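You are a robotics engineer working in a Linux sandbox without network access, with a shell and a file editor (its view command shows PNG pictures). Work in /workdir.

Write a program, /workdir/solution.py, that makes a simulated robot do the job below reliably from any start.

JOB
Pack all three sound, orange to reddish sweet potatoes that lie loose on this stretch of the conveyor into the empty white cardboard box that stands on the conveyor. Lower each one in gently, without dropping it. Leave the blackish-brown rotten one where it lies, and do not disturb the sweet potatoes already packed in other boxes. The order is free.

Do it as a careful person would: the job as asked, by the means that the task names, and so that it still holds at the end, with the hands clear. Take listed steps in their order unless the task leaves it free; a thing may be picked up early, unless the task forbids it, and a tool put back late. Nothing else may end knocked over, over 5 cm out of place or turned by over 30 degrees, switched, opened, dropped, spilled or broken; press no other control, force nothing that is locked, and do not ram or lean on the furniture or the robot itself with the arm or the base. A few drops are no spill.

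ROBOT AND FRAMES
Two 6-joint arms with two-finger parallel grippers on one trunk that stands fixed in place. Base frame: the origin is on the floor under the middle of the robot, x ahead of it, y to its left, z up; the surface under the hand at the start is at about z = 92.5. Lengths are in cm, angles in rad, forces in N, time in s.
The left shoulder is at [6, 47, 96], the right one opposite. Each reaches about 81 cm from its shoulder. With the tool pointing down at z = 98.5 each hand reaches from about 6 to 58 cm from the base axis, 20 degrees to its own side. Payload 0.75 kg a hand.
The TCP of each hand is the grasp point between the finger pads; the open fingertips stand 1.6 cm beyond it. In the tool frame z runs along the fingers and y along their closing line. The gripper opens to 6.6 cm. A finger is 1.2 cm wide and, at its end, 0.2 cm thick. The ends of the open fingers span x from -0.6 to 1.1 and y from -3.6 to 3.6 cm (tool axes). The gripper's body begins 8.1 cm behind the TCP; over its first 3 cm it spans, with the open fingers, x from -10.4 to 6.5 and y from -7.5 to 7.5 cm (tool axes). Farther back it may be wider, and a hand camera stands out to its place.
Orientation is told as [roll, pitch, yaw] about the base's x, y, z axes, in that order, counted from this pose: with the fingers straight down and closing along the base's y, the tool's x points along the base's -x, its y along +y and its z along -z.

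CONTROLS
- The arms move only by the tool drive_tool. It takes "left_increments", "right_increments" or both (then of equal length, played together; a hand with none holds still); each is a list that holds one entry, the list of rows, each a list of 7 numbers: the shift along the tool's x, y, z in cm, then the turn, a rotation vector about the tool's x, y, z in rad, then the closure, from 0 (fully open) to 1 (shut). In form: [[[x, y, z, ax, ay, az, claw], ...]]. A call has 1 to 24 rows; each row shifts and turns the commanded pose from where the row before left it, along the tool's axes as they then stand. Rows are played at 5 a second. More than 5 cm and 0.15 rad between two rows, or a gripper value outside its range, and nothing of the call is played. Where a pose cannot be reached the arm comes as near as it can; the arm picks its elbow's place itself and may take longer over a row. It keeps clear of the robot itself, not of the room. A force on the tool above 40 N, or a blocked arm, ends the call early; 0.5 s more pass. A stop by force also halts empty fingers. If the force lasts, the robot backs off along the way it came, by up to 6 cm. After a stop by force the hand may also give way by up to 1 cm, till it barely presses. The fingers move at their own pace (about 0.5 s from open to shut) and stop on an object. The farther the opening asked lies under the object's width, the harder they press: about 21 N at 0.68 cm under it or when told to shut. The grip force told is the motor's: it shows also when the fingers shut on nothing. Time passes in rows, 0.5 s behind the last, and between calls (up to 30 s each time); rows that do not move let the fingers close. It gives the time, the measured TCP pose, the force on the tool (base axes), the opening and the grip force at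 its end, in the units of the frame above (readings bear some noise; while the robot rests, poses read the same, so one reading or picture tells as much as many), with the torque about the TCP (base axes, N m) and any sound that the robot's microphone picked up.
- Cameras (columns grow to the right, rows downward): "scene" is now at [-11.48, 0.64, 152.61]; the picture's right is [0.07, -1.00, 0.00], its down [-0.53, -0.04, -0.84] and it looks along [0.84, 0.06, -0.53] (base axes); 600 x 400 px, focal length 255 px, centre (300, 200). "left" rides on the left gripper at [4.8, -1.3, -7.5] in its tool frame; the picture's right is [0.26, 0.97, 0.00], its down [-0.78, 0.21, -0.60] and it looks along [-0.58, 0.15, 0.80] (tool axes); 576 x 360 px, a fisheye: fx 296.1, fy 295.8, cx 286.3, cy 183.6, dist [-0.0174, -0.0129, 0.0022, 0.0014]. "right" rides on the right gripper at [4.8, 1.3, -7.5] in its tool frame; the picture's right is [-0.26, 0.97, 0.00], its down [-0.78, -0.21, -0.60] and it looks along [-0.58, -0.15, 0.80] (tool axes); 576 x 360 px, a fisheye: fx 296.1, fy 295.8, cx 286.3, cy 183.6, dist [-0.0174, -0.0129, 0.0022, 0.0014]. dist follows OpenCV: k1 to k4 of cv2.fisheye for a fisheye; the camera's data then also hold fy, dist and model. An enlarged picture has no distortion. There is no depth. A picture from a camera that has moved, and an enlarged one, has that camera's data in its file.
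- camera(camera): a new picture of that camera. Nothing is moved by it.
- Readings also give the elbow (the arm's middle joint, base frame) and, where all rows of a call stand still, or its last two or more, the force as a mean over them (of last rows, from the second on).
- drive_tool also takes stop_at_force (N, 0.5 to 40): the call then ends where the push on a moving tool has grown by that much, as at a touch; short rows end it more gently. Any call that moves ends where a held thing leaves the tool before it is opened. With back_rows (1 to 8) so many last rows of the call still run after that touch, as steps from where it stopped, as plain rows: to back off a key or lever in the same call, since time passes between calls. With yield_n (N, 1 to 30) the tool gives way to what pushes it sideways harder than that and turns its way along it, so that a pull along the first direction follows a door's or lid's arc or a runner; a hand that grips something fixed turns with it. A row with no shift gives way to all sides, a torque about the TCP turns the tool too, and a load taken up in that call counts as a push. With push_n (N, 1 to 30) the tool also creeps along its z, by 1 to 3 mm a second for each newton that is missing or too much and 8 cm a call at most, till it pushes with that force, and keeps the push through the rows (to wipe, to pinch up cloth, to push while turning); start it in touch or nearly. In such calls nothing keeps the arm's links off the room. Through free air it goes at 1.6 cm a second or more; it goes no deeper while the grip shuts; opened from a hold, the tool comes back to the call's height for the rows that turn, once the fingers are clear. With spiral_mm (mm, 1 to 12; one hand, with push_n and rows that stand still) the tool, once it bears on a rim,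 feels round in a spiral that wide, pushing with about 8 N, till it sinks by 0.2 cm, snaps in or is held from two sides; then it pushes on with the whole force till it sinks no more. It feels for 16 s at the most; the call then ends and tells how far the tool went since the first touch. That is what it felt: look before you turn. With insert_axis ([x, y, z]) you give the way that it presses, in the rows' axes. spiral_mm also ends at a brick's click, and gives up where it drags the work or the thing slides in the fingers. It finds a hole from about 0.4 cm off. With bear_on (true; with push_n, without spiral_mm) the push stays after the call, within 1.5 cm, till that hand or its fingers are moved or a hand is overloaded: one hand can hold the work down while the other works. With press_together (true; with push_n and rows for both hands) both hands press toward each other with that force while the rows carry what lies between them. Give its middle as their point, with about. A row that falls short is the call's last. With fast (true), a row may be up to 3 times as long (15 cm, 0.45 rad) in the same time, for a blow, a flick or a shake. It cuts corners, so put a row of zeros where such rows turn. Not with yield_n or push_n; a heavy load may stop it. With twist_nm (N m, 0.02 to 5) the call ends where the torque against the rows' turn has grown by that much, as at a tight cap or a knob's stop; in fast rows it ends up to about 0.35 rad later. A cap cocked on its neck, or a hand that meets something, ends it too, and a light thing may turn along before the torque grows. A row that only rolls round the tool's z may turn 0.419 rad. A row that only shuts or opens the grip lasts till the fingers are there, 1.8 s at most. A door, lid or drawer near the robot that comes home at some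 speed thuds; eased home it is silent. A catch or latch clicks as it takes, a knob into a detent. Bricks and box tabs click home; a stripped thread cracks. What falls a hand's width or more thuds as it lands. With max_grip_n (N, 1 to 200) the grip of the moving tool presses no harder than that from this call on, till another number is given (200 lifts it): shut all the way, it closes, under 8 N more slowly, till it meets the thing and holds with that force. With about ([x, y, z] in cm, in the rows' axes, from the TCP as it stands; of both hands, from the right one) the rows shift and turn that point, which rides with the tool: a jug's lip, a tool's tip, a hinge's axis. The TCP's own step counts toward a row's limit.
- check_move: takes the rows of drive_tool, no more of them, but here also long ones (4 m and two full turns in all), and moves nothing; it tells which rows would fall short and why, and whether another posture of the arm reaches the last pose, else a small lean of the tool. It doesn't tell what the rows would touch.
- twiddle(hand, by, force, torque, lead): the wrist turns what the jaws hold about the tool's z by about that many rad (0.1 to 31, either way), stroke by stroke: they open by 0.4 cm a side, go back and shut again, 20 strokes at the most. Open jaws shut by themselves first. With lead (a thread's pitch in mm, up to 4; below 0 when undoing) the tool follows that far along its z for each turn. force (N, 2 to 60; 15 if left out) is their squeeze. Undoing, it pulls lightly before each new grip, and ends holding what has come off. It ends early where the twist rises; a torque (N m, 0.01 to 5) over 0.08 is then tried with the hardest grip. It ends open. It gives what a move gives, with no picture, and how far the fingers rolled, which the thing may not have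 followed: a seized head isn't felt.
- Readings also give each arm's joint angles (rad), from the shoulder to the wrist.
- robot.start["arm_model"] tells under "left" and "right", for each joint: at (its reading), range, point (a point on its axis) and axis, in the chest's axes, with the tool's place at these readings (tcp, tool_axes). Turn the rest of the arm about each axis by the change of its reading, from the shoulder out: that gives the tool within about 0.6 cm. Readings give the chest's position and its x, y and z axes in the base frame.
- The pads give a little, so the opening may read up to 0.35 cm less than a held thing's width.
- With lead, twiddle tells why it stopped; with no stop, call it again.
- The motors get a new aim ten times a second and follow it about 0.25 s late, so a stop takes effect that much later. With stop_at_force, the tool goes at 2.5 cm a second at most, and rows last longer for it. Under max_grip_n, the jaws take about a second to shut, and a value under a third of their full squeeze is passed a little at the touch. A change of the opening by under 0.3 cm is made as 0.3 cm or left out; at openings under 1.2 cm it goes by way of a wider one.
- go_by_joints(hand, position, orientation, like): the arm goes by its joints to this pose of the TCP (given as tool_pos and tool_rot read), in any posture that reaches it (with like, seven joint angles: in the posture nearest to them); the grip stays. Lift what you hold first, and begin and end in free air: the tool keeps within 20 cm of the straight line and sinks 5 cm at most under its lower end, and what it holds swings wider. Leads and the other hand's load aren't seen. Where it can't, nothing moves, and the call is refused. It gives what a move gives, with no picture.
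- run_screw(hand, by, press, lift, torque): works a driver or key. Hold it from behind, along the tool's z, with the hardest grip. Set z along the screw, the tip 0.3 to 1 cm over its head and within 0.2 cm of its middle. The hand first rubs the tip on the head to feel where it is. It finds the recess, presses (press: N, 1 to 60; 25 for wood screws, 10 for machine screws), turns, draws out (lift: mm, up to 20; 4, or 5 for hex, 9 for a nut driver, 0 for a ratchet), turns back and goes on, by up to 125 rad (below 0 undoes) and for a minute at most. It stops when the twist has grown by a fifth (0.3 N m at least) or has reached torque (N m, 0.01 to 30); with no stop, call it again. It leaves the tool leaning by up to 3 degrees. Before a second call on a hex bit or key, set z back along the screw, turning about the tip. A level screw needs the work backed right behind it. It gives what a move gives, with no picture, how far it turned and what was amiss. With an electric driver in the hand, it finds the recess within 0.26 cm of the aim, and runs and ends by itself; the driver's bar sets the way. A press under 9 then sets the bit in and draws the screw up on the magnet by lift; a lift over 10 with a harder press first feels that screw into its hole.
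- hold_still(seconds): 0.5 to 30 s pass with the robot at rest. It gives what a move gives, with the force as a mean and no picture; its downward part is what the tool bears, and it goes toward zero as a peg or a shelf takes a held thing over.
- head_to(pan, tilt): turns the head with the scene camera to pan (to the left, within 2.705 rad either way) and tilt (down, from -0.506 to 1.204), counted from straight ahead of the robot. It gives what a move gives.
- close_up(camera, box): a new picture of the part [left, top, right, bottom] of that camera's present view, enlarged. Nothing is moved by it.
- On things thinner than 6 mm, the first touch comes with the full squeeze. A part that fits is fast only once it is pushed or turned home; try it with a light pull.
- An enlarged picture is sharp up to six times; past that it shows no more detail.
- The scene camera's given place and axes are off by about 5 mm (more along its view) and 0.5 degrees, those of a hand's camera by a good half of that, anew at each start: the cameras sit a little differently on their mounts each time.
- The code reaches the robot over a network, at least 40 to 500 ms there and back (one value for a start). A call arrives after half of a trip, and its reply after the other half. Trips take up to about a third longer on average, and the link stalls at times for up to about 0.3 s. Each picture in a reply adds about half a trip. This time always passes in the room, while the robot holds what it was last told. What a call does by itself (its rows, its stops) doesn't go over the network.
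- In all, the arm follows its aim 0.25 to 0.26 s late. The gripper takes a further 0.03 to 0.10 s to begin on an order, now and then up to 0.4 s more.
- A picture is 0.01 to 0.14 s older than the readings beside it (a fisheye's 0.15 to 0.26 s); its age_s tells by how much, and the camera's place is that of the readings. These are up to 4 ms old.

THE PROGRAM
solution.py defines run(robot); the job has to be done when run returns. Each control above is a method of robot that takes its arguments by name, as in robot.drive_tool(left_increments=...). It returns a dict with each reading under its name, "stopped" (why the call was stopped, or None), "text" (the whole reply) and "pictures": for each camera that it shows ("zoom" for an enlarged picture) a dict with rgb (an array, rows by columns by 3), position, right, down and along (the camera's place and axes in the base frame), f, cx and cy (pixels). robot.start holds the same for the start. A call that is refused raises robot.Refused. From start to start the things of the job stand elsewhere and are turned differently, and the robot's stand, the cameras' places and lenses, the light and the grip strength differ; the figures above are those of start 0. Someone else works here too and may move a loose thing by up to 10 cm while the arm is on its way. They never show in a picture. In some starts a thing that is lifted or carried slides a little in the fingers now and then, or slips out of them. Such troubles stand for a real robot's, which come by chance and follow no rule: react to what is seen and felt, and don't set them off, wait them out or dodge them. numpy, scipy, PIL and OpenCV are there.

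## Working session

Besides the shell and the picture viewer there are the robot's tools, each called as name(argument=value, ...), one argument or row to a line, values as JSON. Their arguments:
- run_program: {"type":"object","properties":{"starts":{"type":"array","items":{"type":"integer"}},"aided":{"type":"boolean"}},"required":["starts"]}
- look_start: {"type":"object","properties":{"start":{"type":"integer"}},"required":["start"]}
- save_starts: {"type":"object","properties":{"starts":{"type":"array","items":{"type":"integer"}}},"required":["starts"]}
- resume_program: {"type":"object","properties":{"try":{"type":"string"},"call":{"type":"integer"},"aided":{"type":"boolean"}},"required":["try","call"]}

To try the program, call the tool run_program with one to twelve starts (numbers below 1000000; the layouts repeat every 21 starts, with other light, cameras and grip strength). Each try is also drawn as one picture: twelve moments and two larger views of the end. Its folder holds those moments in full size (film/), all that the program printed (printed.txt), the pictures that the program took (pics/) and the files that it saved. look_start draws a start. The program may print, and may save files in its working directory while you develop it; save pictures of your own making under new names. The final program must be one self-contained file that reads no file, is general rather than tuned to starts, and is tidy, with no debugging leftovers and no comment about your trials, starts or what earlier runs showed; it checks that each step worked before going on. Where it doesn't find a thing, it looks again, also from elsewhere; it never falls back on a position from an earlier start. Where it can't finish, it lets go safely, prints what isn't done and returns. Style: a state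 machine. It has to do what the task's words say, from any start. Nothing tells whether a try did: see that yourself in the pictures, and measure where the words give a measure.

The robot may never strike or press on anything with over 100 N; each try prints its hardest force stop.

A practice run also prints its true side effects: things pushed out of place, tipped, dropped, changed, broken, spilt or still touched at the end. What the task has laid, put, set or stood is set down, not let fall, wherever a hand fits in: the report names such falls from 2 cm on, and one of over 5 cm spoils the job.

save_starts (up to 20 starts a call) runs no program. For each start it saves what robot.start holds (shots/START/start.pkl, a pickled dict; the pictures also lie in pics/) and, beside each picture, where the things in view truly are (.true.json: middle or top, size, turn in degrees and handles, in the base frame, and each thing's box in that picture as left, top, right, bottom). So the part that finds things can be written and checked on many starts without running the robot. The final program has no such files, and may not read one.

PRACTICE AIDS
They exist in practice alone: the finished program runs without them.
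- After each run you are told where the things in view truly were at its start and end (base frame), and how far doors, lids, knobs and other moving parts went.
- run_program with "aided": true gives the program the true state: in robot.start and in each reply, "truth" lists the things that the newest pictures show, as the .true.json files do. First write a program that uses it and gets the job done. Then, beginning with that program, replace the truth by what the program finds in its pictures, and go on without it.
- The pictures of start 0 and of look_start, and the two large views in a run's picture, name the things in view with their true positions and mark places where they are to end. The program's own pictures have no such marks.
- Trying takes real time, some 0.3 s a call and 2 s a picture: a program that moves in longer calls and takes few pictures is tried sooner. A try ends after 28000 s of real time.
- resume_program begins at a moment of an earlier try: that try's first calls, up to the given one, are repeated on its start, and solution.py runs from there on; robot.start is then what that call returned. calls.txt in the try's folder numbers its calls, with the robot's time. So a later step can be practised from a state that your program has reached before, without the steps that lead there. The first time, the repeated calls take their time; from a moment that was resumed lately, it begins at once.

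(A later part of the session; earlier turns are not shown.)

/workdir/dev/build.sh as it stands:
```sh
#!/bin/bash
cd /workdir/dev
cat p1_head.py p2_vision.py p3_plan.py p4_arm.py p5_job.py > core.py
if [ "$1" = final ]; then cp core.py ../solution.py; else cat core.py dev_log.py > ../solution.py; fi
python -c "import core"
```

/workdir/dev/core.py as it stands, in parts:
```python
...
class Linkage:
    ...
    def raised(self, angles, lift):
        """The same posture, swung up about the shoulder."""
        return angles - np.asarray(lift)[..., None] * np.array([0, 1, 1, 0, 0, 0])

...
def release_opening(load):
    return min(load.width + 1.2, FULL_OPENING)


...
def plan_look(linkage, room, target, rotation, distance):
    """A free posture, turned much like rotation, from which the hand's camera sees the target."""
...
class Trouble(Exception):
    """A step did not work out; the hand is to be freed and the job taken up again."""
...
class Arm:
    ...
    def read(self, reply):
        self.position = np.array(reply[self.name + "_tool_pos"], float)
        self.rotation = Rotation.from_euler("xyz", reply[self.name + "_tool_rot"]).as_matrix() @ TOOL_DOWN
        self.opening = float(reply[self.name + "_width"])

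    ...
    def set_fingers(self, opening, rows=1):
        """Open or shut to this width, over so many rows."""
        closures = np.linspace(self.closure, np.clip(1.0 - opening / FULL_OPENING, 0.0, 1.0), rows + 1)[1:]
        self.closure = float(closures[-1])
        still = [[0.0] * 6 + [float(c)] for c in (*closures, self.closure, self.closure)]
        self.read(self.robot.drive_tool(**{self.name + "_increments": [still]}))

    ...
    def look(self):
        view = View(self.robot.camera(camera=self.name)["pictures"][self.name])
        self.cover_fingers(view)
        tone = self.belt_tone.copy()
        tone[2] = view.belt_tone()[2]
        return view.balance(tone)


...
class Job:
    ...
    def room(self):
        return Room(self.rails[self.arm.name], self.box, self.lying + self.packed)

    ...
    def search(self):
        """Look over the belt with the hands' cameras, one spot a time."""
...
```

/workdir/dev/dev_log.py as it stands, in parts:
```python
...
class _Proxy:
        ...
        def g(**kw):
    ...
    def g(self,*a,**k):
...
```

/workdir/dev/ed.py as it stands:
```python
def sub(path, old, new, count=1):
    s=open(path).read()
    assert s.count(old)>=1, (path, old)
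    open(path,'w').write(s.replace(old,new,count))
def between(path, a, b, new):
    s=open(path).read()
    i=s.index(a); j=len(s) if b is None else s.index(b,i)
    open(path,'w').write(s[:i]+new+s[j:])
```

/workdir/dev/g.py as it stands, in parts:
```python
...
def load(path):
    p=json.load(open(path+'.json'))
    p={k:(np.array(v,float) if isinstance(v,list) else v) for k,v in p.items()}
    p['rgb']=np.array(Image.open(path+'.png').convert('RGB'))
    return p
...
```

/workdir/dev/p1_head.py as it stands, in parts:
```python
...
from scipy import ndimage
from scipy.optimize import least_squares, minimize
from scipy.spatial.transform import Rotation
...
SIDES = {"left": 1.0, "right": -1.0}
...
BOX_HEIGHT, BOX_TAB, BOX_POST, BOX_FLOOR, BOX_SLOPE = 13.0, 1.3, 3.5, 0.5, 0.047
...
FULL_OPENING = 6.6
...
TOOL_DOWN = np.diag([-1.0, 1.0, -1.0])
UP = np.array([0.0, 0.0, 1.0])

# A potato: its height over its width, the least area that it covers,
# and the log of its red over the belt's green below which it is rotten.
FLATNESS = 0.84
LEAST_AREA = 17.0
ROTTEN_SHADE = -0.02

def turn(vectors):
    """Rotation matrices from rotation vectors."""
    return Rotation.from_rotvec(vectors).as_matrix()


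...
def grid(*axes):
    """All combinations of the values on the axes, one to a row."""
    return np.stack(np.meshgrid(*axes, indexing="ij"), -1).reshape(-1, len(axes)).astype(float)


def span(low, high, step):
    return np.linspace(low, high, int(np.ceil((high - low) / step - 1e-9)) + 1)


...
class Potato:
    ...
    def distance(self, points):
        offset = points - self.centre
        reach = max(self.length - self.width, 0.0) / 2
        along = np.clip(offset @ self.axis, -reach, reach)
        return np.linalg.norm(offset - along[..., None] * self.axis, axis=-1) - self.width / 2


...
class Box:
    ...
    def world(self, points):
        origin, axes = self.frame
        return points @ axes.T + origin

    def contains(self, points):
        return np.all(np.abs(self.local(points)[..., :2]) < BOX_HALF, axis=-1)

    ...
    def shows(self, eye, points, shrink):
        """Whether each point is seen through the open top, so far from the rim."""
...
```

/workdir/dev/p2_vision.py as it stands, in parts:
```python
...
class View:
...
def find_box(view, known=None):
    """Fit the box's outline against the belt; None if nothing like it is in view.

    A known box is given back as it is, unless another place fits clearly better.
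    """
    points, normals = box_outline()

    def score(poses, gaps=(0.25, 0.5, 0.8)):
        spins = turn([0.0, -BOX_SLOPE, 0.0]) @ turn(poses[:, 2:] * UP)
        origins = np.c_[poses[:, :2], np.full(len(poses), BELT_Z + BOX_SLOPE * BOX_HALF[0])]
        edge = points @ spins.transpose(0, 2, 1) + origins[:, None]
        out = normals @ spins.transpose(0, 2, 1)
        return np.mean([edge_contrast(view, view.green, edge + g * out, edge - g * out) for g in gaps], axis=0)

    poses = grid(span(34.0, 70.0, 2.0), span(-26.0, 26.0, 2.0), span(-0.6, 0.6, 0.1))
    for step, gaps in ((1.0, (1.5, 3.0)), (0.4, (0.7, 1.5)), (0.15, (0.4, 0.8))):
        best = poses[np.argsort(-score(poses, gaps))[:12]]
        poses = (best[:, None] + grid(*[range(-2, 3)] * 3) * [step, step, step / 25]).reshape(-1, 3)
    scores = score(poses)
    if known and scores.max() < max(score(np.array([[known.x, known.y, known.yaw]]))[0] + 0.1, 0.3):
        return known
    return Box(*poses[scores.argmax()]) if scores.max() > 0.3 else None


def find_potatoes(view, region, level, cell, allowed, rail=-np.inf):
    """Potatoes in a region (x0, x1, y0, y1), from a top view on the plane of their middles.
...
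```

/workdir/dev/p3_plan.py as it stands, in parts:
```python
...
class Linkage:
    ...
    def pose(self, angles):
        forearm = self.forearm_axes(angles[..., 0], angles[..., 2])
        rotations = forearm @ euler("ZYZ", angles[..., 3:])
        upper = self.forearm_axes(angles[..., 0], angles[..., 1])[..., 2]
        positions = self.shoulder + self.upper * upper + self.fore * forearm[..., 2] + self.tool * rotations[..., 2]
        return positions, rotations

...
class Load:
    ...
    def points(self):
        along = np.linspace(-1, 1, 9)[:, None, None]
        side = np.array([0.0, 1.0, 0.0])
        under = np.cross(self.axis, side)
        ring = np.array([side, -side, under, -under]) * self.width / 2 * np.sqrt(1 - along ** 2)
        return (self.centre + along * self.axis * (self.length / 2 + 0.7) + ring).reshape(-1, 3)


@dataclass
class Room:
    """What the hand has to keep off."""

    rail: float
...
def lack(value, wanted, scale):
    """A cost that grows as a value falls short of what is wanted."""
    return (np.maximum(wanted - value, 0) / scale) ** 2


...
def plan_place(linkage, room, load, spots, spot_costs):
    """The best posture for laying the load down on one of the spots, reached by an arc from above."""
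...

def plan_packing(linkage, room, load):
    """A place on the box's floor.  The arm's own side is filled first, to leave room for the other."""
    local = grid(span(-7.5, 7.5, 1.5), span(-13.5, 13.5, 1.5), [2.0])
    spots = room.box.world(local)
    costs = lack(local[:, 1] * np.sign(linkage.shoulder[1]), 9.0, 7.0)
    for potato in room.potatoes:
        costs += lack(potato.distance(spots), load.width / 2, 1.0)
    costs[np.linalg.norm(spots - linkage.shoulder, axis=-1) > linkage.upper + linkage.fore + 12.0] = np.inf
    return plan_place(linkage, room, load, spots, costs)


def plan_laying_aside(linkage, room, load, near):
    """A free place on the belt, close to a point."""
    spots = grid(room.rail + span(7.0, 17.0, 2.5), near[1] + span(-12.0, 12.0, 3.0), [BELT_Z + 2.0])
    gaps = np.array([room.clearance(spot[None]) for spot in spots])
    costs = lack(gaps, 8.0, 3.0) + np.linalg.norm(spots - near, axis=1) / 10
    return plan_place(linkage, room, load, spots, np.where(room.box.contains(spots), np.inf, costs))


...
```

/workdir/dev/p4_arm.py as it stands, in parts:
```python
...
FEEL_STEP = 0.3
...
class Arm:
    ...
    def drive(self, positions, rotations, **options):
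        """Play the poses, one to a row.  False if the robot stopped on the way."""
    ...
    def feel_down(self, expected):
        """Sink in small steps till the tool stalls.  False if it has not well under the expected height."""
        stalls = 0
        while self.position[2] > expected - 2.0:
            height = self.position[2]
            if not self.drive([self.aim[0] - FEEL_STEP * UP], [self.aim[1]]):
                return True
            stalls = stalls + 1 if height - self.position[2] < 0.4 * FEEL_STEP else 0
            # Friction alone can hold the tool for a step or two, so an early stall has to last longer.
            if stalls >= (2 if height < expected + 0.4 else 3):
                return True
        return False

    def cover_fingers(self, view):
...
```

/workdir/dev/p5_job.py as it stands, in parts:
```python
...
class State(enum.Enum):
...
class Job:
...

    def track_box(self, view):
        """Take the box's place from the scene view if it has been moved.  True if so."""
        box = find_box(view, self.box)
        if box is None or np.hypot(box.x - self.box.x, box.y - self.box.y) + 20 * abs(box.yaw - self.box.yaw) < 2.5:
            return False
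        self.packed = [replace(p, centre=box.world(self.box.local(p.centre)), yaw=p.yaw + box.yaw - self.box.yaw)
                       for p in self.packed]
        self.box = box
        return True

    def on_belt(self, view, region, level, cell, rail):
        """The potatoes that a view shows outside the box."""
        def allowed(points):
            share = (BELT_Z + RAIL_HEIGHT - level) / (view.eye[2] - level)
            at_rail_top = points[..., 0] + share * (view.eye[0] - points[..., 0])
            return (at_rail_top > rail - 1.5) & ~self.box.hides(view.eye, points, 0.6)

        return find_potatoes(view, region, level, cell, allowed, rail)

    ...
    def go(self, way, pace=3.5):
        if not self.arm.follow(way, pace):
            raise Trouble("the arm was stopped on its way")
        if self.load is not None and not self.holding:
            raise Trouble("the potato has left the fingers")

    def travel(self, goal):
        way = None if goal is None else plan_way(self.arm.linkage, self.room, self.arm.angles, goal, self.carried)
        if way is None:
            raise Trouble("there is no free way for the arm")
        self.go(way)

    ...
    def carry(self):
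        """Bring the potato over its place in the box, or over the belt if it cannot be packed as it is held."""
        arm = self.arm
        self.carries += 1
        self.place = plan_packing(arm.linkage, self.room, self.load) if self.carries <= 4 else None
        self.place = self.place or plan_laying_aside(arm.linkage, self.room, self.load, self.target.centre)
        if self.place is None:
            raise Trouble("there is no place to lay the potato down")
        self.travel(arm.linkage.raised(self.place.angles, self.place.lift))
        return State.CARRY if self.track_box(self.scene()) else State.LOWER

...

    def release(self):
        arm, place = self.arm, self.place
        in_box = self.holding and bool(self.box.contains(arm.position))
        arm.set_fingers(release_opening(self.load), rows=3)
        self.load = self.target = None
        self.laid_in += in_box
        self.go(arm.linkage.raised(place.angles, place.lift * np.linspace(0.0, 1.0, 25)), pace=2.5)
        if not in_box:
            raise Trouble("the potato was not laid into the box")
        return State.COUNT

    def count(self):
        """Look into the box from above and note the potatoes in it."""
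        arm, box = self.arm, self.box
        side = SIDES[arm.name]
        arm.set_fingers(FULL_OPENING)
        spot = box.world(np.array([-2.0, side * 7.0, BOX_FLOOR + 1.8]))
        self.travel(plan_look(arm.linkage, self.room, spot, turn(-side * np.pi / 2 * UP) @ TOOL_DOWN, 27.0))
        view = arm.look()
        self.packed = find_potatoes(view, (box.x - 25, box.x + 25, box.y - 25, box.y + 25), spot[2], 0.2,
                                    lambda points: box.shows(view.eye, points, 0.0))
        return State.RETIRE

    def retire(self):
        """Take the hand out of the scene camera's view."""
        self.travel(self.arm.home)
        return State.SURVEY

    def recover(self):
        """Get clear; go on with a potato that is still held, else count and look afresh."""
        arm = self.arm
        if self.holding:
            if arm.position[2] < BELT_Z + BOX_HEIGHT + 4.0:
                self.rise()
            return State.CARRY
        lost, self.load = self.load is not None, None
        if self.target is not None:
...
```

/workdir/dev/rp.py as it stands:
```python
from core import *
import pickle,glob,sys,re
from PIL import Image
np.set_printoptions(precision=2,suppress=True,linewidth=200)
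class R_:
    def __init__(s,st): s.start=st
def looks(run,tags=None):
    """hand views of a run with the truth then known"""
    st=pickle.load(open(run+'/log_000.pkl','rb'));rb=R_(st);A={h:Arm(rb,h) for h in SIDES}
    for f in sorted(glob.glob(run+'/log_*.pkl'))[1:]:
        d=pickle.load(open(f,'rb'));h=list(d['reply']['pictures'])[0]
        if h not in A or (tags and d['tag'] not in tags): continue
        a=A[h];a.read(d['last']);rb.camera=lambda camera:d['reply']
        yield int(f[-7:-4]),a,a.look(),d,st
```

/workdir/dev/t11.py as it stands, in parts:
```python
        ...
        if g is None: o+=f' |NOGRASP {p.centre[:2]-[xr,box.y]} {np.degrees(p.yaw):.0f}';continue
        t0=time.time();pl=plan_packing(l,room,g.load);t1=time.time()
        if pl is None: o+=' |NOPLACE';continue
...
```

```bash
cd /workdir/dev; cat > t13.py <<'E'
"""census replay on logged COUNT views + split check on belt views"""
from rp import *
for run in sorted(glob.glob('../runs/00[89]_*')):
    tr=open(run+'/trace.txt').read()
    b=re.search(r'box \[(.*?)\]',tr)[1].split();box=Box(float(b[0]),float(b[1]),np.radians(float(b[2])))
    for n,a,view,d,st in looks(run,['count']):
        z=box.world(np.array([-2.0,0,BOX_FLOOR+1.8]))[2]
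        P=find_potatoes(view,(box.x-25,box.x+25,box.y-25,box.y+25),z,0.2,lambda p:box.shows(view.eye,p,0.0))
        T=[np.array(t['centre']) for t in d['reply']['truth'] if t['name'].startswith('sweet') and box.contains(np.array(t['centre']))]
        print(run[8:],n,a.name[0],len(T),len(P),'' if len(T)==len(P) else '!!!',*[f"({(p.centre-min(T,key=lambda t:np.linalg.norm(t-p.centre)))[:2].round(1)} {p.length:.1f}x{p.width:.1f}{'' if p.whole else '*'})" for p in P])
E
python t13.py | head -70
```

```text
008_start0 33 r 1 1  ([-0.3  1. ] 14.3x3.8)
008_start0 65 l 2 2  ([1.1 1.4] 13.2x3.7) ([-0.1  0.7] 7.7x4.4)
008_start0 100 l 3 3  ([1.  1.4] 13.3x3.7) ([-0.1  0.7] 7.7x4.3) ([0.2 0.7] 8.1x4.4)
008_start1 30 r 1 1  ([-0.6 -2.1] 13.2x3.6)
008_start1 61 l 2 2  ([0.1 2.3] 12.6x3.6) ([-0.3  1.9] 7.5x4.2)
008_start1 96 l 3 3  ([0.1 2.3] 12.6x3.6) ([-0.3  1.9] 7.4x4.2) ([-0.2  2.1] 7.7x4.3)
008_start14 32 r 1 1  ([ 0.1 -2.7] 13.2x3.6)
008_start14 62 l 2 3 !!! ([-3.  -1.2] 13.9x3.8) ([-2.6 -0.1] 7.7x4.3) ([15.   9.5] 7.2x2.0*)
008_start14 92 l 3 4 !!! ([-3.  -1.2] 13.9x3.8) ([-2.6 -0.1] 7.7x4.3) ([-1.6 -0.9] 7.9x4.5) ([ 8.3 11.6] 5.1x2.0*)
008_start2 36 r 1 1  ([-0.3 -2.7] 13.1x3.5)
008_start2 70 l 2 2  ([ 1.5 -0.3] 13.0x3.8) ([0.4 0.2] 8.0x4.2)
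008_start2 110 l 3 3  ([ 1.3 -0.3] 13.1x3.8) ([0.3 0.3] 8.0x4.2) ([1.8 0. ] 7.9x4.5)
008_start5 31 r 1 1  ([-0.7 -0.4] 13.9x3.7)
008_start5 65 l 2 2  ([0.2 3.2] 12.2x3.6) ([1.  1.5] 7.8x4.2)
008_start5 96 l 3 3  ([0.2 3.2] 12.2x3.5) ([1.1 1.9] 7.4x4.3) ([1.  1.6] 7.7x4.3)
008_start9 30 r 1 1  ([0.  0.5] 13.8x3.8)
008_start9 63 l 2 2  ([0.6 3.4] 12.9x3.5) ([0.6 1.5] 7.8x4.3)
008_start9 97 l 3 3  ([-0.3  2.1] 7.5x4.3) ([0.6 3.5] 12.9x3.5) ([0.6 1.6] 7.8x4.3)
009_start23 32 r 1 1  ([-0.2 -2.4] 12.9x3.7)
009_start23 67 l 2 2  ([0.4 0.4] 7.9x4.3) ([ 1.4 -0. ] 13.0x3.7)
009_start23 100 l 3 3  ([0.4 0.3] 7.9x4.3) ([ 1.4 -0.1] 13.1x3.8) ([1.7 0.1] 8.0x4.6)
009_start24 31 r 1 2 !!! ([-0.6 -5.7] 18.5x2.0*) ([0.3 2. ] 14.7x3.9)
009_start24 63 l 2 2  ([-0.   0.5] 13.4x3.8) ([ 0.8 -0.5] 8.1x4.5)
009_start24 96 l 3 3  ([-0.1  0.4] 13.4x3.8) ([ 0.8 -0.6] 8.2x4.4) ([ 0.2 -0.7] 8.4x4.6)
009_start25 32 r 1 1  ([-1.9 -1.8] 13.3x3.7)
009_start25 66 l 2 2  ([-0.5  1. ] 7.6x4.3) ([0.2 0.8] 13.3x3.8)
009_start25 101 l 3 3  ([-0.6  1.1] 7.7x4.3) ([0.1 0.9] 13.3x3.7) ([0.5 0.6] 8.1x4.4)
009_start27 32 r 1 1  ([-0.  -2.5] 12.7x3.6)
009_start27 65 l 2 2  ([ 1.1 -0.3] 13.4x3.7) ([ 1.2 -1.1] 7.8x4.8)
009_start27 99 l 2 2  ([ 1.1 -0.4] 13.5x3.7) ([ 1.2 -1.1] 7.9x4.7)
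009_start27 132 l 2 2  ([ 1.1 -0.4] 13.5x3.7) ([ 1.2 -1.1] 7.9x4.7)
009_start27 166 l 2 2  ([ 1.1 -0.5] 13.5x3.7) ([ 1.2 -1.2] 7.9x4.8)
009_start27 198 l 2 2  ([ 1.1 -0.5] 13.5x3.7) ([ 1.2 -1.2] 7.9x4.8)
009_start27 231 l 2 2  ([ 0.6 -1. ] 11.7x3.8) ([ 1.8 -1.8] 10.0x4.6)
009_start27 261 l 2 2  ([ 1.1 -0.4] 13.5x3.7) ([ 1.2 -1.2] 7.9x4.8)
009_start27 291 l 2 2  ([ 1.1 -0.5] 13.5x3.7) ([ 1.3 -1.2] 7.8x4.8)
009_start27 321 l 2 2  ([ 1.1 -0.5] 13.5x3.7) ([ 1.2 -1.2] 7.9x4.8)
009_start27 352 l 2 2  ([ 1.1 -0.5] 13.5x3.7) ([ 1.2 -1.2] 7.9x4.8)
009_start27 383 l 2 2  ([ 1.1 -0.5] 13.3x3.8) ([ 1.3 -1.2] 8.1x4.7)
009_start27 415 l 2 2  ([ 1.  -0.5] 13.3x3.8) ([ 1.3 -1.2] 8.0x4.7)
009_start27 445 l 2 2  ([ 0.5 -1.1] 11.7x3.8) ([ 1.7 -1.9] 9.9x4.7)
009_start27 478 l 2 2  ([ 1.1 -0.5] 13.5x3.7) ([ 1.2 -1.2] 7.9x4.8)
009_start27 510 l 2 2  ([ 1.  -0.5] 13.3x3.8) ([ 1.3 -1.2] 8.0x4.7)
009_start27 543 l 2 2  ([ 1.1 -0.5] 13.3x3.8) ([ 1.3 -1.2] 8.0x4.7)
009_start28 32 r 1 1  ([0.1 0.6] 14.1x3.8)
009_start28 65 l 2 2  ([1.5 0.3] 7.6x4.3) ([1.6 2. ] 12.8x3.6)
009_start28 97 l 3 3  ([1.5 0.4] 7.7x4.3) ([1.5 2.1] 12.8x3.6) ([1.9 0.2] 8.4x4.5)
009_start29 32 r 1 1  ([-0.4 -0.7] 14.0x3.7)
009_start29 66 l 2 2  ([0.6 1. ] 13.1x3.8) ([0.6 0.4] 7.7x4.4)
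009_start29 97 l 3 3  ([0.6 1.1] 13.2x3.8) ([0.5 0.4] 7.8x4.4) ([-0.3  1.7] 7.8x4.4)
009_start31 35 r 1 1  ([0.6 0.1] 13.9x3.7)
009_start31 67 l 2 2  ([-0.5  1.6] 13.4x3.7) ([0.2 0.2] 7.9x4.4)
009_start31 99 l 3 3  ([-0.5  1.6] 13.4x3.7) ([0.2 0.2] 7.9x4.3) ([ 0.3 -0. ] 7.6x4.5)
009_start32 31 r 1 1  ([-1.1  0.4] 14.0x3.7)
009_start32 65 l 2 2  ([-2.   1.8] 13.5x3.6) ([-0.1  0.3] 7.6x4.3)
009_start32 99 l 3 3  ([-2.   1.8] 13.5x3.6) ([-0.   0.3] 7.6x4.4) ([ 0.2 -0.4] 8.2x4.5)
009_start33 32 r 1 1  ([1.6 1. ] 14.1x3.8)
009_start33 64 l 2 3 !!! ([ 1.1 -1.2] 13.9x3.9) ([ 0.2 -1. ] 8.1x4.4) ([12.1  6.5] 14.2x2.0*)
009_start33 99 l 3 4 !!! ([ 1.1 -1.2] 13.9x3.9) ([ 0.2 -1. ] 8.1x4.4) ([ 2.  11.7] 14.2x2.0*) ([ 2.4 -2.3] 8.9x4.9)
009_start34 31 r 1 1  ([0.8 0.1] 14.2x3.7)
009_start34 65 l 2 2  ([ 1.1 -1.9] 13.6x3.9) ([ 0.5 -0.7] 7.9x4.4)
009_start34 103 l 3 3  ([ 1.2 -2. ] 13.7x3.9) ([ 1.4 -2. ] 8.5x4.4) ([ 0.5 -0.8] 8.0x4.4)
```

```bash
cd /workdir/dev; cat t3.py; cat > e1.py <<'E'
from ed import *
sub('p1_head.py','from scipy.optimize import least_squares, minimize','from scipy.optimize import least_squares')
sub('p1_head.py','''# A potato: its height over its width, the least area that it covers,
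# and the log of its red over the belt's green below which it is rotten.
FLATNESS = 0.84
LEAST_AREA = 17.0
''','''# A potato: its height over its width, its least width, the least area that it covers,
# and the log of its red over the belt's green below which it is rotten.
FLATNESS = 0.84
LEAST_WIDTH = 2.6
LEAST_AREA = 17.0
''')
sub('p3_plan.py','''        return (self.centre + along * self.axis * (self.length / 2 + 0.7) + ring).reshape(-1, 3)
''','''        return (self.centre + along * self.axis * (self.length / 2 + 0.7) + ring).reshape(-1, 3)

    def laid_down(self, position, rotation):
        """The potato as it lies when let go at this pose of the tool."""
        axis = rotation @ self.axis
        return Potato(position + rotation @ self.centre, float(np.arctan2(axis[1], axis[0])), self.length, self.width)
''')
between('p3_plan.py','def plan_packing','def plan_laying_aside','''def plan_packing(linkage, room, load, more_to_come):
    """A place on the box's floor, on the arm's own side.

    If the arm has another potato to bring, two places are fitted to each other in turn.
    """
    local = grid(span(-7.5, 7.5, 1.5), span(-13.5, 13.5, 1.5), [2.0])
    spots = room.box.world(local)
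    in_reach = np.linalg.norm(spots - linkage.shoulder, axis=-1) < linkage.upper + linkage.fore + 12.0
    spot_costs = np.where(in_reach, lack(local[:, 1] * np.sign(linkage.shoulder[1]), 9.0, 7.0), np.inf)
    place, others = None, room.potatoes
    for _ in range(4 if more_to_come else 1):
        costs = spot_costs + sum(lack(potato.distance(spots), load.width / 2, 1.0) for potato in others)
        found = plan_place(linkage, replace(room, potatoes=others), load, spots, costs)
        if found is None or (place is not None and found.cost < 1.0):
            return found or place
        place, others = found, room.potatoes + [load.laid_down(*linkage.pose(found.angles))]
    return place


''')
sub('p4_arm.py','''            if stalls >= (2 if height < expected + 0.4 else 3):
                return True
''','''            if stalls >= (2 if height < expected + 0.4 else 3):
                self.drive([self.aim[0] + stalls * FEEL_STEP * UP], [self.aim[1]])
                return True
''')
sub('p4_arm.py','''"""Sink in small steps till the tool stalls.  False if it has not well under the expected height."""''',
'''"""Sink in small steps till the tool stalls, and ease off.  False if it sinks well under the expected height."""''')
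sub('t11.py','pl=plan_packing(l,room,g.load)','pl=plan_packing(l,room,g.load,i==1 and MORE)')
sub('t11.py','rng=np','import os;MORE=int(os.environ.get("MORE",1))\nrng=np')
E
python e1.py; ./build.sh; (MORE=0 python t11.py 1 24 > a.txt &  MORE=1 python t11.py 1 24 > b.txt; wait); cat a.txt; echo; cat b.txt
```

```text
from core import *
import pickle,json,time,sys
np.set_printoptions(precision=1,suppress=True,linewidth=200)
def truth(s):
    T=json.load(open(f'../shots/{s}/pics/000_scene.true.json'))['things']
    tb=[t for t in T if 'box' in t['name']][0]['centre']
    P=[Potato(np.array(t['centre']),np.radians(t['yaw']),t['size'][0]-1,t['size'][1]) for t in T if t['name']=='sweet potato']
    return tb[0]-15.2,Box(tb[0]+.3,tb[1],0),P
if __name__=='__main__':
  for s in range(21):
    d=pickle.load(open(f'../shots/{s}/start.pkl','rb'));xr,box,P=truth(s)
    L={h:Linkage(d,h) for h in SIDES};done=[]
    P.sort(key=lambda p:-p.centre[1])
    for i,p in enumerate(P):
        l=L['left' if p.centre[1]>box.y else 'right'];room=Room(xr,box,P[i+1:]+done)
        t0=time.time();g=plan_grasp(l,room,p);t1=time.time()
        if g is None: print(s,p.centre,'NO GRASP');continue
        a=l.angles(g.position,g.rotation);gap=room.hand_clearance(l,a,both_fingers(g.opening))
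        o=f'{s:2d} {p.centre[:2]} c{g.cost:.1f} pit{np.degrees(np.arcsin(g.load.axis[2])):.0f} rol{np.degrees(np.arcsin(g.rotation[2,1])):.0f} sk{np.degrees(np.arcsin(g.rotation[:,1]@p.axis)):.0f} o{g.opening:.1f} d{g.depth:.1f} s{g.sink:.1f} g{gap:.1f}'
        lk=plan_look(l,room,p.centre,g.rotation,15.)
        if lk is None:o+=' NOLOOK'
        pl=plan_packing(l,room,g.load);t2=time.time()
        if pl is None: print(o,'NO PLACE');continue
        pos,R=l.pose(pl.angles);ax=R@g.load.axis
        done.append(Potato(pos+R@g.load.centre,np.arctan2(ax[1],ax[0]),p.length,p.width))
        w=plan_way(l,room,l.angles(g.position-8*g.rotation[:,2],g.rotation),l.raised(pl.angles,pl.lift),np.vstack([both_fingers(p.width),g.load.points]))
        print(o,f'| c{pl.cost:.1f} {box.local(pos)[:2]} lean{np.degrees(np.arccos(-R[2,2])):.0f} tilt{np.degrees(np.arcsin(ax[2])):.0f}',None if w is None else f'z{l.pose(w)[0][:,2].max():.0f}',f'{t1-t0:.1f} {t2-t1:.1f}')
 0   0 |g 0.1 c 0.0 [-3. -9.] l 0 t 0 w2.2 p9.0 0.1s |g 0.0 c 0.0 [-3.  9.] l 0 t 0 w2.2 p9.0 0.1s |g 0.1 c 1.2 [5. 7.] l17 t17 w1.6 p1.0 0.4s
 0   5 |g 0.0 c 0.9 [-3. -7.] l11 t11 w2.3 p9.0 0.3s |g 3.7 c 0.0 [-3.  9.] l 0 t 8 w2.4 p8.0 0.1s |g 0.0 c 0.8 [4. 9.] l 6 t 1 w1.9 p0.7 0.4s
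-5   5 |g 1.8 c 0.0 [-3. -9.] l 0 t 0 w2.2 p9.0 0.1s |g 0.7 c 0.1 [-4.  9.] l 6 t10 w2.4 p9.0 0.1s |g 0.0 c 0.3 [3. 6.] l 6 t 5 w2.2 p1.2 0.3s
 0  -5 |g 0.0 c 0.0 [-3. -9.] l 0 t 0 w2.2 p9.0 0.1s |g 0.1 c 0.2 [-3.  7.] l11 t11 w2.3 p8.1 0.1s |g 0.0 c 2.4 [5. 6.] l29 t29 w2.1 p0.7 0.4s
 5   0 |g 0.1 c 0.9 [-3. -7.] l11 t11 w2.1 p9.0 0.3s |g 0.4 c 0.4 [-3.  7.] l11 t19 w2.1 p6.8 0.2s |g 0.1 c 3.6 [6. 6.] l34 t34 w2.0 p0.9 0.5s
 5  -5 |g 0.3 c 0.2 [-3. -9.] l 0 t 8 w2.4 p9.0 0.1s |g 0.1 c 1.9 [0. 6.] l29 t29 w2.3 p6.8 0.3s |g 0.1 c11.5 [-0.  0.] l40 t35 w1.3 p-0.1 0.8s
 5   5 |g 0.2 c 4.1 [-3. -6.] l23 t16 w1.6 p9.0 0.3s |g 0.0 c 0.0 [-3.  9.] l 0 t 0 w2.4 p8.2 0.1s |g 0.2 c 1.2 [6. 7.] l23 t22 w2.0 p1.6 0.3s
 0   0 |g 0.1 c 0.0 [-3. -9.] l 0 t 0 w2.2 p9.0 0.1s |g 0.1 c 0.0 [-3.  9.] l 0 t 0 w2.2 p9.0 0.1s |g 0.2 c 1.1 [5. 7.] l17 t17 w1.7 p1.0 0.4s
-5  -5 |g 3.9 c 0.0 [-3. -9.] l 6 t 2 w2.8 p9.0 0.1s |g 0.6 c 0.1 [-3.  9.] l 0 t16 w2.2 p9.0 0.1s |g 0.0 c 1.3 [5. 6.] l23 t23 w2.5 p1.0 0.4s
-5   0 |g 0.0 c 0.0 [ 0. -9.] l 0 t 0 w2.2 p9.0 0.1s |g 0.4 c 0.0 [0. 9.] l 0 t 0 w2.2 p9.0 0.1s |g 0.1 c 0.9 [-4.  3.] l 0 t 0 w2.1 p1.3 0.6s
 5   0 |g 4.1 c 0.2 [-3. -7.] l11 t 3 w2.1 p9.0 0.1s |g 1.3 c 0.2 [-3.  7.] l11 t 3 w2.1 p6.5 0.1s |g 0.2 c 2.7 [6. 5.] l34 t23 w2.3 p1.8 0.4s
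 5  -5 |g 0.5 c 0.1 [-1. -7.] l 6 t 2 w2.5 p9.0 0.1s |g 0.0 c 1.9 [0. 6.] l29 t29 w2.3 p6.5 0.3s |g 0.0 c11.5 [-0.  0.] l40 t35 w1.3 p-0.1 0.9s
 5  -5 |g 0.1 c 0.0 [-3. -9.] l 0 t 0 w2.3 p9.0 0.1s |g 7.3 c 1.3 [-0.  6.] l29 t21 w2.0 p6.6 0.3s |g 0.1 c11.1 [-1. -0.] l40 t38 w2.0 p-1.0 0.9s
-5   5 |g 0.2 c 0.0 [-3. -9.] l 0 t 0 w2.1 p9.0 0.1s |g 0.5 c 0.1 [-4.  9.] l 6 t10 w2.3 p9.0 0.1s |g 0.1 c 0.3 [3. 6.] l 6 t 5 w2.2 p1.2 0.3s
-5   0 |g 0.1 c 0.0 [ 0. -9.] l 0 t 0 w2.2 p9.0 0.1s |g 0.1 c 0.0 [0. 9.] l 0 t 0 w2.2 p9.0 0.1s |g 1.2 c 0.8 [-4.  5.] l 0 t 8 w2.2 p0.7 0.6s
 5  -5 |g 2.5 c 0.2 [-1. -7.] l11 t 5 w2.9 p9.0 0.1s |g 0.6 c 1.9 [0. 6.] l29 t29 w2.2 p5.5 0.3s |g 0.0 c11.7 [-1. -0.] l40 t38 w2.0 p-1.1 0.8s
-5   5 |g 0.1 c 0.0 [-3. -9.] l 0 t 0 w2.1 p9.0 0.1s |g 2.5 c 0.0 [-3.  9.] l 0 t 8 w2.3 p9.0 0.1s |g 0.1 c 0.8 [4. 7.] l 6 t 1 w1.8 p0.8 0.6s
 5   5 |g 0.0 c 4.1 [-3. -6.] l23 t16 w1.6 p9.0 0.3s |g 0.1 c 0.0 [-3.  9.] l 0 t 0 w2.4 p8.2 0.1s |g 4.0 c 1.1 [6. 6.] l23 t 2 w2.0 p1.3 0.2s
-5  -5 |g 0.1 c 0.0 [-1. -9.] l 0 t 0 w2.2 p9.0 0.1s |g 0.1 c 0.0 [-3.  9.] l 0 t 0 w2.1 p9.0 0.1s |g 0.1 c 0.9 [5. 6.] l23 t15 w2.4 p0.8 0.3s
 0   0 |g 0.0 c 0.0 [-3. -9.] l 0 t 0 w2.2 p9.0 0.1s |g 0.1 c 0.0 [-3.  9.] l 0 t 0 w2.3 p9.0 0.1s |g 0.0 c 1.2 [5. 7.] l17 t17 w1.6 p1.0 0.4s
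 5   0 |g 0.2 c 1.9 [-0. -7.] l17 t11 w2.2 p9.0 0.3s |g 0.0 c 0.2 [-3.  7.] l11 t11 w2.1 p5.7 0.1s |g 1.3 c 2.1 [6. 5.] l34 t 8 w2.1 p1.3 0.3s
-5  -5 |g 0.2 c 0.0 [-1. -9.] l 0 t 0 w2.2 p9.0 0.1s |g 0.5 c 0.0 [-3.  9.] l 0 t 0 w2.2 p9.0 0.1s |g 0.1 c 1.3 [5. 6.] l23 t23 w2.5 p1.0 0.4s
 0   5 |g 0.0 c 0.9 [-3. -7.] l11 t11 w2.3 p9.0 0.3s |g 0.6 c 0.0 [-3.  9.] l 0 t 0 w2.4 p8.0 0.1s |g 0.0 c 0.8 [4. 9.] l 6 t 1 w1.9 p0.7 0.4s
-5  -5 |g 0.2 c 0.1 [-3. -7.] l 6 t 2 w2.7 p9.0 0.1s |g 0.1 c 0.0 [-3.  9.] l 0 t 0 w2.1 p8.0 0.1s |g 0.1 c 1.3 [5. 6.] l23 t23 w2.5 p1.0 0.4s

 0   0 |g 0.1 c 0.0 [-3. -9.] l 0 t 0 w2.2 p9.0 0.1s |g 0.0 c 0.0 [-4.  9.] l 6 t 6 w2.4 p9.0 0.5s |g 0.1 c 0.6 [3. 7.] l17 t17 w2.1 p1.0 0.2s
 0   5 |g 0.0 c 0.9 [-3. -7.] l11 t11 w2.3 p9.0 0.2s |g 3.7 c 0.6 [4. 9.] l 6 t 7 w1.9 p8.1 0.4s |g 0.0 c 0.0 [-4.  9.] l 6 t 6 w2.4 p2.2 0.1s
-5   5 |g 1.8 c 0.0 [-3. -9.] l 0 t 0 w2.2 p9.0 0.1s |g 0.7 c 0.3 [3. 9.] l 0 t16 w2.3 p9.0 0.3s |g 0.0 c 0.2 [-4.  9.] l 6 t 6 w2.3 p0.8 0.2s
 0  -5 |g 0.0 c 0.0 [-3. -9.] l 0 t 0 w2.2 p9.0 0.1s |g 0.1 c 0.3 [-3.  7.] l11 t11 w2.3 p8.1 0.7s |g 0.0 c 2.4 [5. 6.] l29 t29 w2.1 p0.7 0.4s
 5   0 |g 0.1 c 0.9 [-3. -7.] l11 t11 w2.1 p9.0 0.2s |g 0.4 c 0.4 [-3.  7.] l11 t19 w2.1 p6.8 0.9s |g 0.1 c 3.6 [6. 6.] l34 t34 w2.0 p0.9 0.5s
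 5  -5 |g 0.3 c 0.2 [-3. -9.] l 0 t 8 w2.4 p9.0 0.1s |g 0.1 c 8.6 [-0.  0.] l40 t35 w1.2 p0.9 2.0s |g 0.1 c 2.6 [-1.  7.] l23 t22 w1.6 p0.4 0.3s
 5   5 |g 0.2 c 4.1 [-3. -6.] l23 t16 w1.6 p9.0 0.2s |g 0.0 c 0.0 [-3.  9.] l 0 t 0 w2.4 p8.2 0.5s |g 0.2 c 1.2 [6. 7.] l23 t22 w2.0 p1.6 0.3s
 0   0 |g 0.1 c 0.0 [-3. -9.] l 0 t 0 w2.2 p9.0 0.1s |g 0.1 c 0.0 [-4.  9.] l 6 t 6 w2.4 p9.0 0.5s |g 0.2 c 0.6 [3. 7.] l17 t17 w2.1 p1.0 0.2s
-5  -5 |g 3.9 c 0.0 [-3. -9.] l 6 t 2 w2.8 p9.0 0.1s |g 0.6 c 0.1 [-3.  9.] l 0 t16 w2.2 p9.0 0.6s |g 0.0 c 1.3 [5. 6.] l23 t23 w2.5 p1.0 0.4s
-5   0 |g 0.0 c 0.0 [ 0. -9.] l 0 t 0 w2.2 p9.0 0.1s |g 0.4 c 0.9 [-4.  3.] l 0 t 0 w2.1 p5.5 0.7s |g 0.1 c 0.1 [2. 9.] l 0 t 0 w2.4 p1.7 0.1s
 5   0 |g 4.1 c 0.2 [-3. -7.] l11 t 3 w2.1 p9.0 0.1s |g 1.3 c 0.2 [-3.  7.] l11 t 3 w2.1 p6.5 0.7s |g 0.2 c 2.7 [6. 5.] l34 t23 w2.3 p1.8 0.4s
 5  -5 |g 0.5 c 0.1 [-1. -7.] l 6 t 2 w2.5 p9.0 0.1s |g 0.0 c 8.6 [-0.  0.] l40 t35 w1.2 p1.0 2.0s |g 0.0 c 2.6 [-1.  7.] l23 t22 w1.6 p0.4 0.3s
 5  -5 |g 0.1 c 0.0 [-3. -9.] l 0 t 0 w2.3 p9.0 0.1s |g 7.3 c 7.4 [-2. -1.] l40 t30 w1.6 p0.5 2.4s |g 0.1 c 2.0 [-1.  7.] l23 t22 w1.6 p2.9 0.2s
-5   5 |g 0.2 c 0.0 [-3. -9.] l 0 t 0 w2.1 p9.0 0.1s |g 0.5 c 0.3 [3. 9.] l 0 t16 w2.2 p9.0 0.2s |g 0.1 c 0.2 [-4.  9.] l 6 t 6 w2.3 p0.8 0.2s
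-5   0 |g 0.1 c 0.0 [ 0. -9.] l 0 t 0 w2.2 p9.0 0.1s |g 0.1 c 0.9 [-4.  3.] l 0 t 0 w2.1 p5.5 0.6s |g 1.2 c 0.1 [2. 9.] l 0 t 8 w2.5 p1.7 0.1s
 5  -5 |g 2.5 c 0.2 [-1. -7.] l11 t 5 w2.9 p9.0 0.1s |g 0.6 c 8.3 [-1.  0.] l40 t32 w1.7 p1.2 2.4s |g 0.0 c 2.0 [-1.  7.] l23 t22 w1.6 p1.8 0.2s
-5   5 |g 0.1 c 0.0 [-3. -9.] l 0 t 0 w2.1 p9.0 0.1s |g 2.5 c 0.6 [4. 7.] l 6 t 7 w1.9 p8.2 0.5s |g 0.1 c 0.0 [-4.  9.] l 6 t 6 w2.3 p2.4 0.1s
 5   5 |g 0.0 c 4.1 [-3. -6.] l23 t16 w1.6 p9.0 0.2s |g 0.1 c 0.0 [-3.  9.] l 0 t 0 w2.4 p8.2 0.5s |g 4.0 c 1.1 [6. 6.] l23 t 2 w2.0 p1.3 0.2s
-5  -5 |g 0.1 c 0.0 [-1. -9.] l 0 t 0 w2.2 p9.0 0.1s |g 0.1 c 0.1 [-3.  9.] l 0 t 0 w2.1 p9.0 0.6s |g 0.1 c 0.9 [5. 6.] l23 t15 w2.4 p0.8 0.3s
 0   0 |g 0.0 c 0.0 [-3. -9.] l 0 t 0 w2.2 p9.0 0.1s |g 0.1 c 0.0 [-4.  9.] l 6 t 6 w2.4 p9.0 0.5s |g 0.0 c 0.6 [3. 7.] l17 t17 w2.1 p1.0 0.2s
 5   0 |g 0.2 c 1.9 [-0. -7.] l17 t11 w2.2 p9.0 0.3s |g 0.0 c 0.2 [-3.  7.] l11 t11 w2.1 p5.7 0.7s |g 1.3 c 2.1 [6. 5.] l34 t 8 w2.1 p1.3 0.3s
-5  -5 |g 0.2 c 0.0 [-1. -9.] l 0 t 0 w2.2 p9.0 0.1s |g 0.5 c 0.1 [-3.  9.] l 0 t 0 w2.2 p9.0 0.6s |g 0.1 c 1.3 [5. 6.] l23 t23 w2.5 p1.0 0.4s
 0   5 |g 0.0 c 0.9 [-3. -7.] l11 t11 w2.3 p9.0 0.2s |g 0.6 c 0.5 [5. 7.] l17 t17 w2.1 p6.5 0.4s |g 0.0 c 0.0 [-4.  9.] l 6 t 6 w2.4 p1.8 0.1s
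-5  -5 |g 0.2 c 0.1 [-3. -7.] l 6 t 2 w2.7 p9.0 0.1s |g 0.1 c 0.1 [-3.  9.] l 0 t 0 w2.1 p8.0 0.6s |g 0.1 c 1.3 [5. 6.] l23 t23 w2.5 p1.0 0.4s
```

```bash
cd /workdir/dev; cat > e2.py <<'E'
from ed import *
f='p5_job.py'
between(f,'    def track_box','    def on_belt','''    def track_box(self, view):
        """Take the box's place from the scene view if it has been moved.  True if so."""
        box = find_box(view, self.box)
        if np.hypot(box.x - self.box.x, box.y - self.box.y) + 20 * abs(box.yaw - self.box.yaw) < 2.0:
            return False
        self.packed = [replace(p, centre=box.world(self.box.local(p.centre)), yaw=p.yaw + box.yaw - self.box.yaw)
                       for p in self.packed]
        self.box = box
        return True

''')
sub(f,'''        self.place = plan_packing(arm.linkage, self.room, self.load) if self.carries <= 4 else None
''','''        more_to_come = any(p.sound and (p.centre[1] - self.box.y) * SIDES[arm.name] > 0 for p in self.lying)
        self.place = plan_packing(arm.linkage, self.room, self.load, more_to_come) if self.carries <= 4 else None
''')
between(f,'    def release','    def retire','''    def release(self):
        arm, place = self.arm, self.place
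        laid = self.load.laid_down(arm.position, arm.rotation)
        in_box = self.holding and bool(self.box.contains(laid.centre))
        arm.set_fingers(release_opening(self.load), rows=3)
        self.load = self.target = None
        if in_box:
            self.packed.append(laid)
            self.laid_in += 1
        self.go(arm.linkage.raised(place.angles, place.lift * np.linspace(0.0, 1.0, 25)), pace=2.5)
        if not in_box:
            raise Trouble("the potato was not laid into the box")
        return State.COUNT

    def count(self):
        """Look into the box from above, and check the potatoes in it against where they were laid."""
        arm, box = self.arm, self.box
        side = SIDES[arm.name]
        arm.set_fingers(FULL_OPENING)
        spot = box.world(np.array([-2.0, side * 7.0, BOX_FLOOR + 1.8]))
        self.travel(plan_look(arm.linkage, self.room, spot, turn(-side * np.pi / 2 * UP) @ TOOL_DOWN, 27.0))
        view = arm.look()
        found = find_potatoes(view, (box.x - 25, box.x + 25, box.y - 25, box.y + 25), spot[2], 0.2,
                              lambda points: box.shows(view.eye, points, 0.0))
        found = [p for p in found if p.width > LEAST_WIDTH]
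        if found and self.packed:
            # From this height the hand's tilt shifts all that it sees alike.
            shift = min((p.centre - q.centre for p in self.packed[-1:] for q in found), key=np.linalg.norm)
            if np.linalg.norm(shift) < 4.5:
                found = [replace(p, centre=p.centre + shift * [1, 1, 0]) for p in found]
        hidden = [p for p in self.packed if not box.shows(view.eye, p.centre, 3.0)
                  and all(q.distance(p.centre) > 2.0 for q in found)]
        self.packed = hidden + found
        return State.RETIRE

''')
sub('p2_vision.py','''    scores = score(poses)
    if known and scores.max()''','''    scores = score(poses)
    if known and scores.max()''')
E
python e2.py; ./build.sh; grep -n "def find_box" -A28 p2_vision.py | tail -8
```

```text
133-    return Box(*poses[scores.argmax()]) if scores.max() > 0.3 else None
134-
135-
136-def find_potatoes(view, region, level, cell, allowed, rail=-np.inf):
137-    """Potatoes in a region (x0, x1, y0, y1), from a top view on the plane of their middles.
138-
139-    allowed(points) tells where on that plane a potato can be seen at all.  Near the rail,
140-    whose face mirrors them dimly, only the vivid part of a blob counts.
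```

```bash
cd /workdir/dev; sed -i 's/if scores.max() > 0.3 else None/if scores.max() >= 0.3 else None/' p2_vision.py; ./build.sh; grep -n "0.3 else None" p2_vision.py
```

```text
79:    return float(xs[score.argmax()]) if score.max() > 0.3 else None
133:    return Box(*poses[scores.argmax()]) if scores.max() >= 0.3 else None
```

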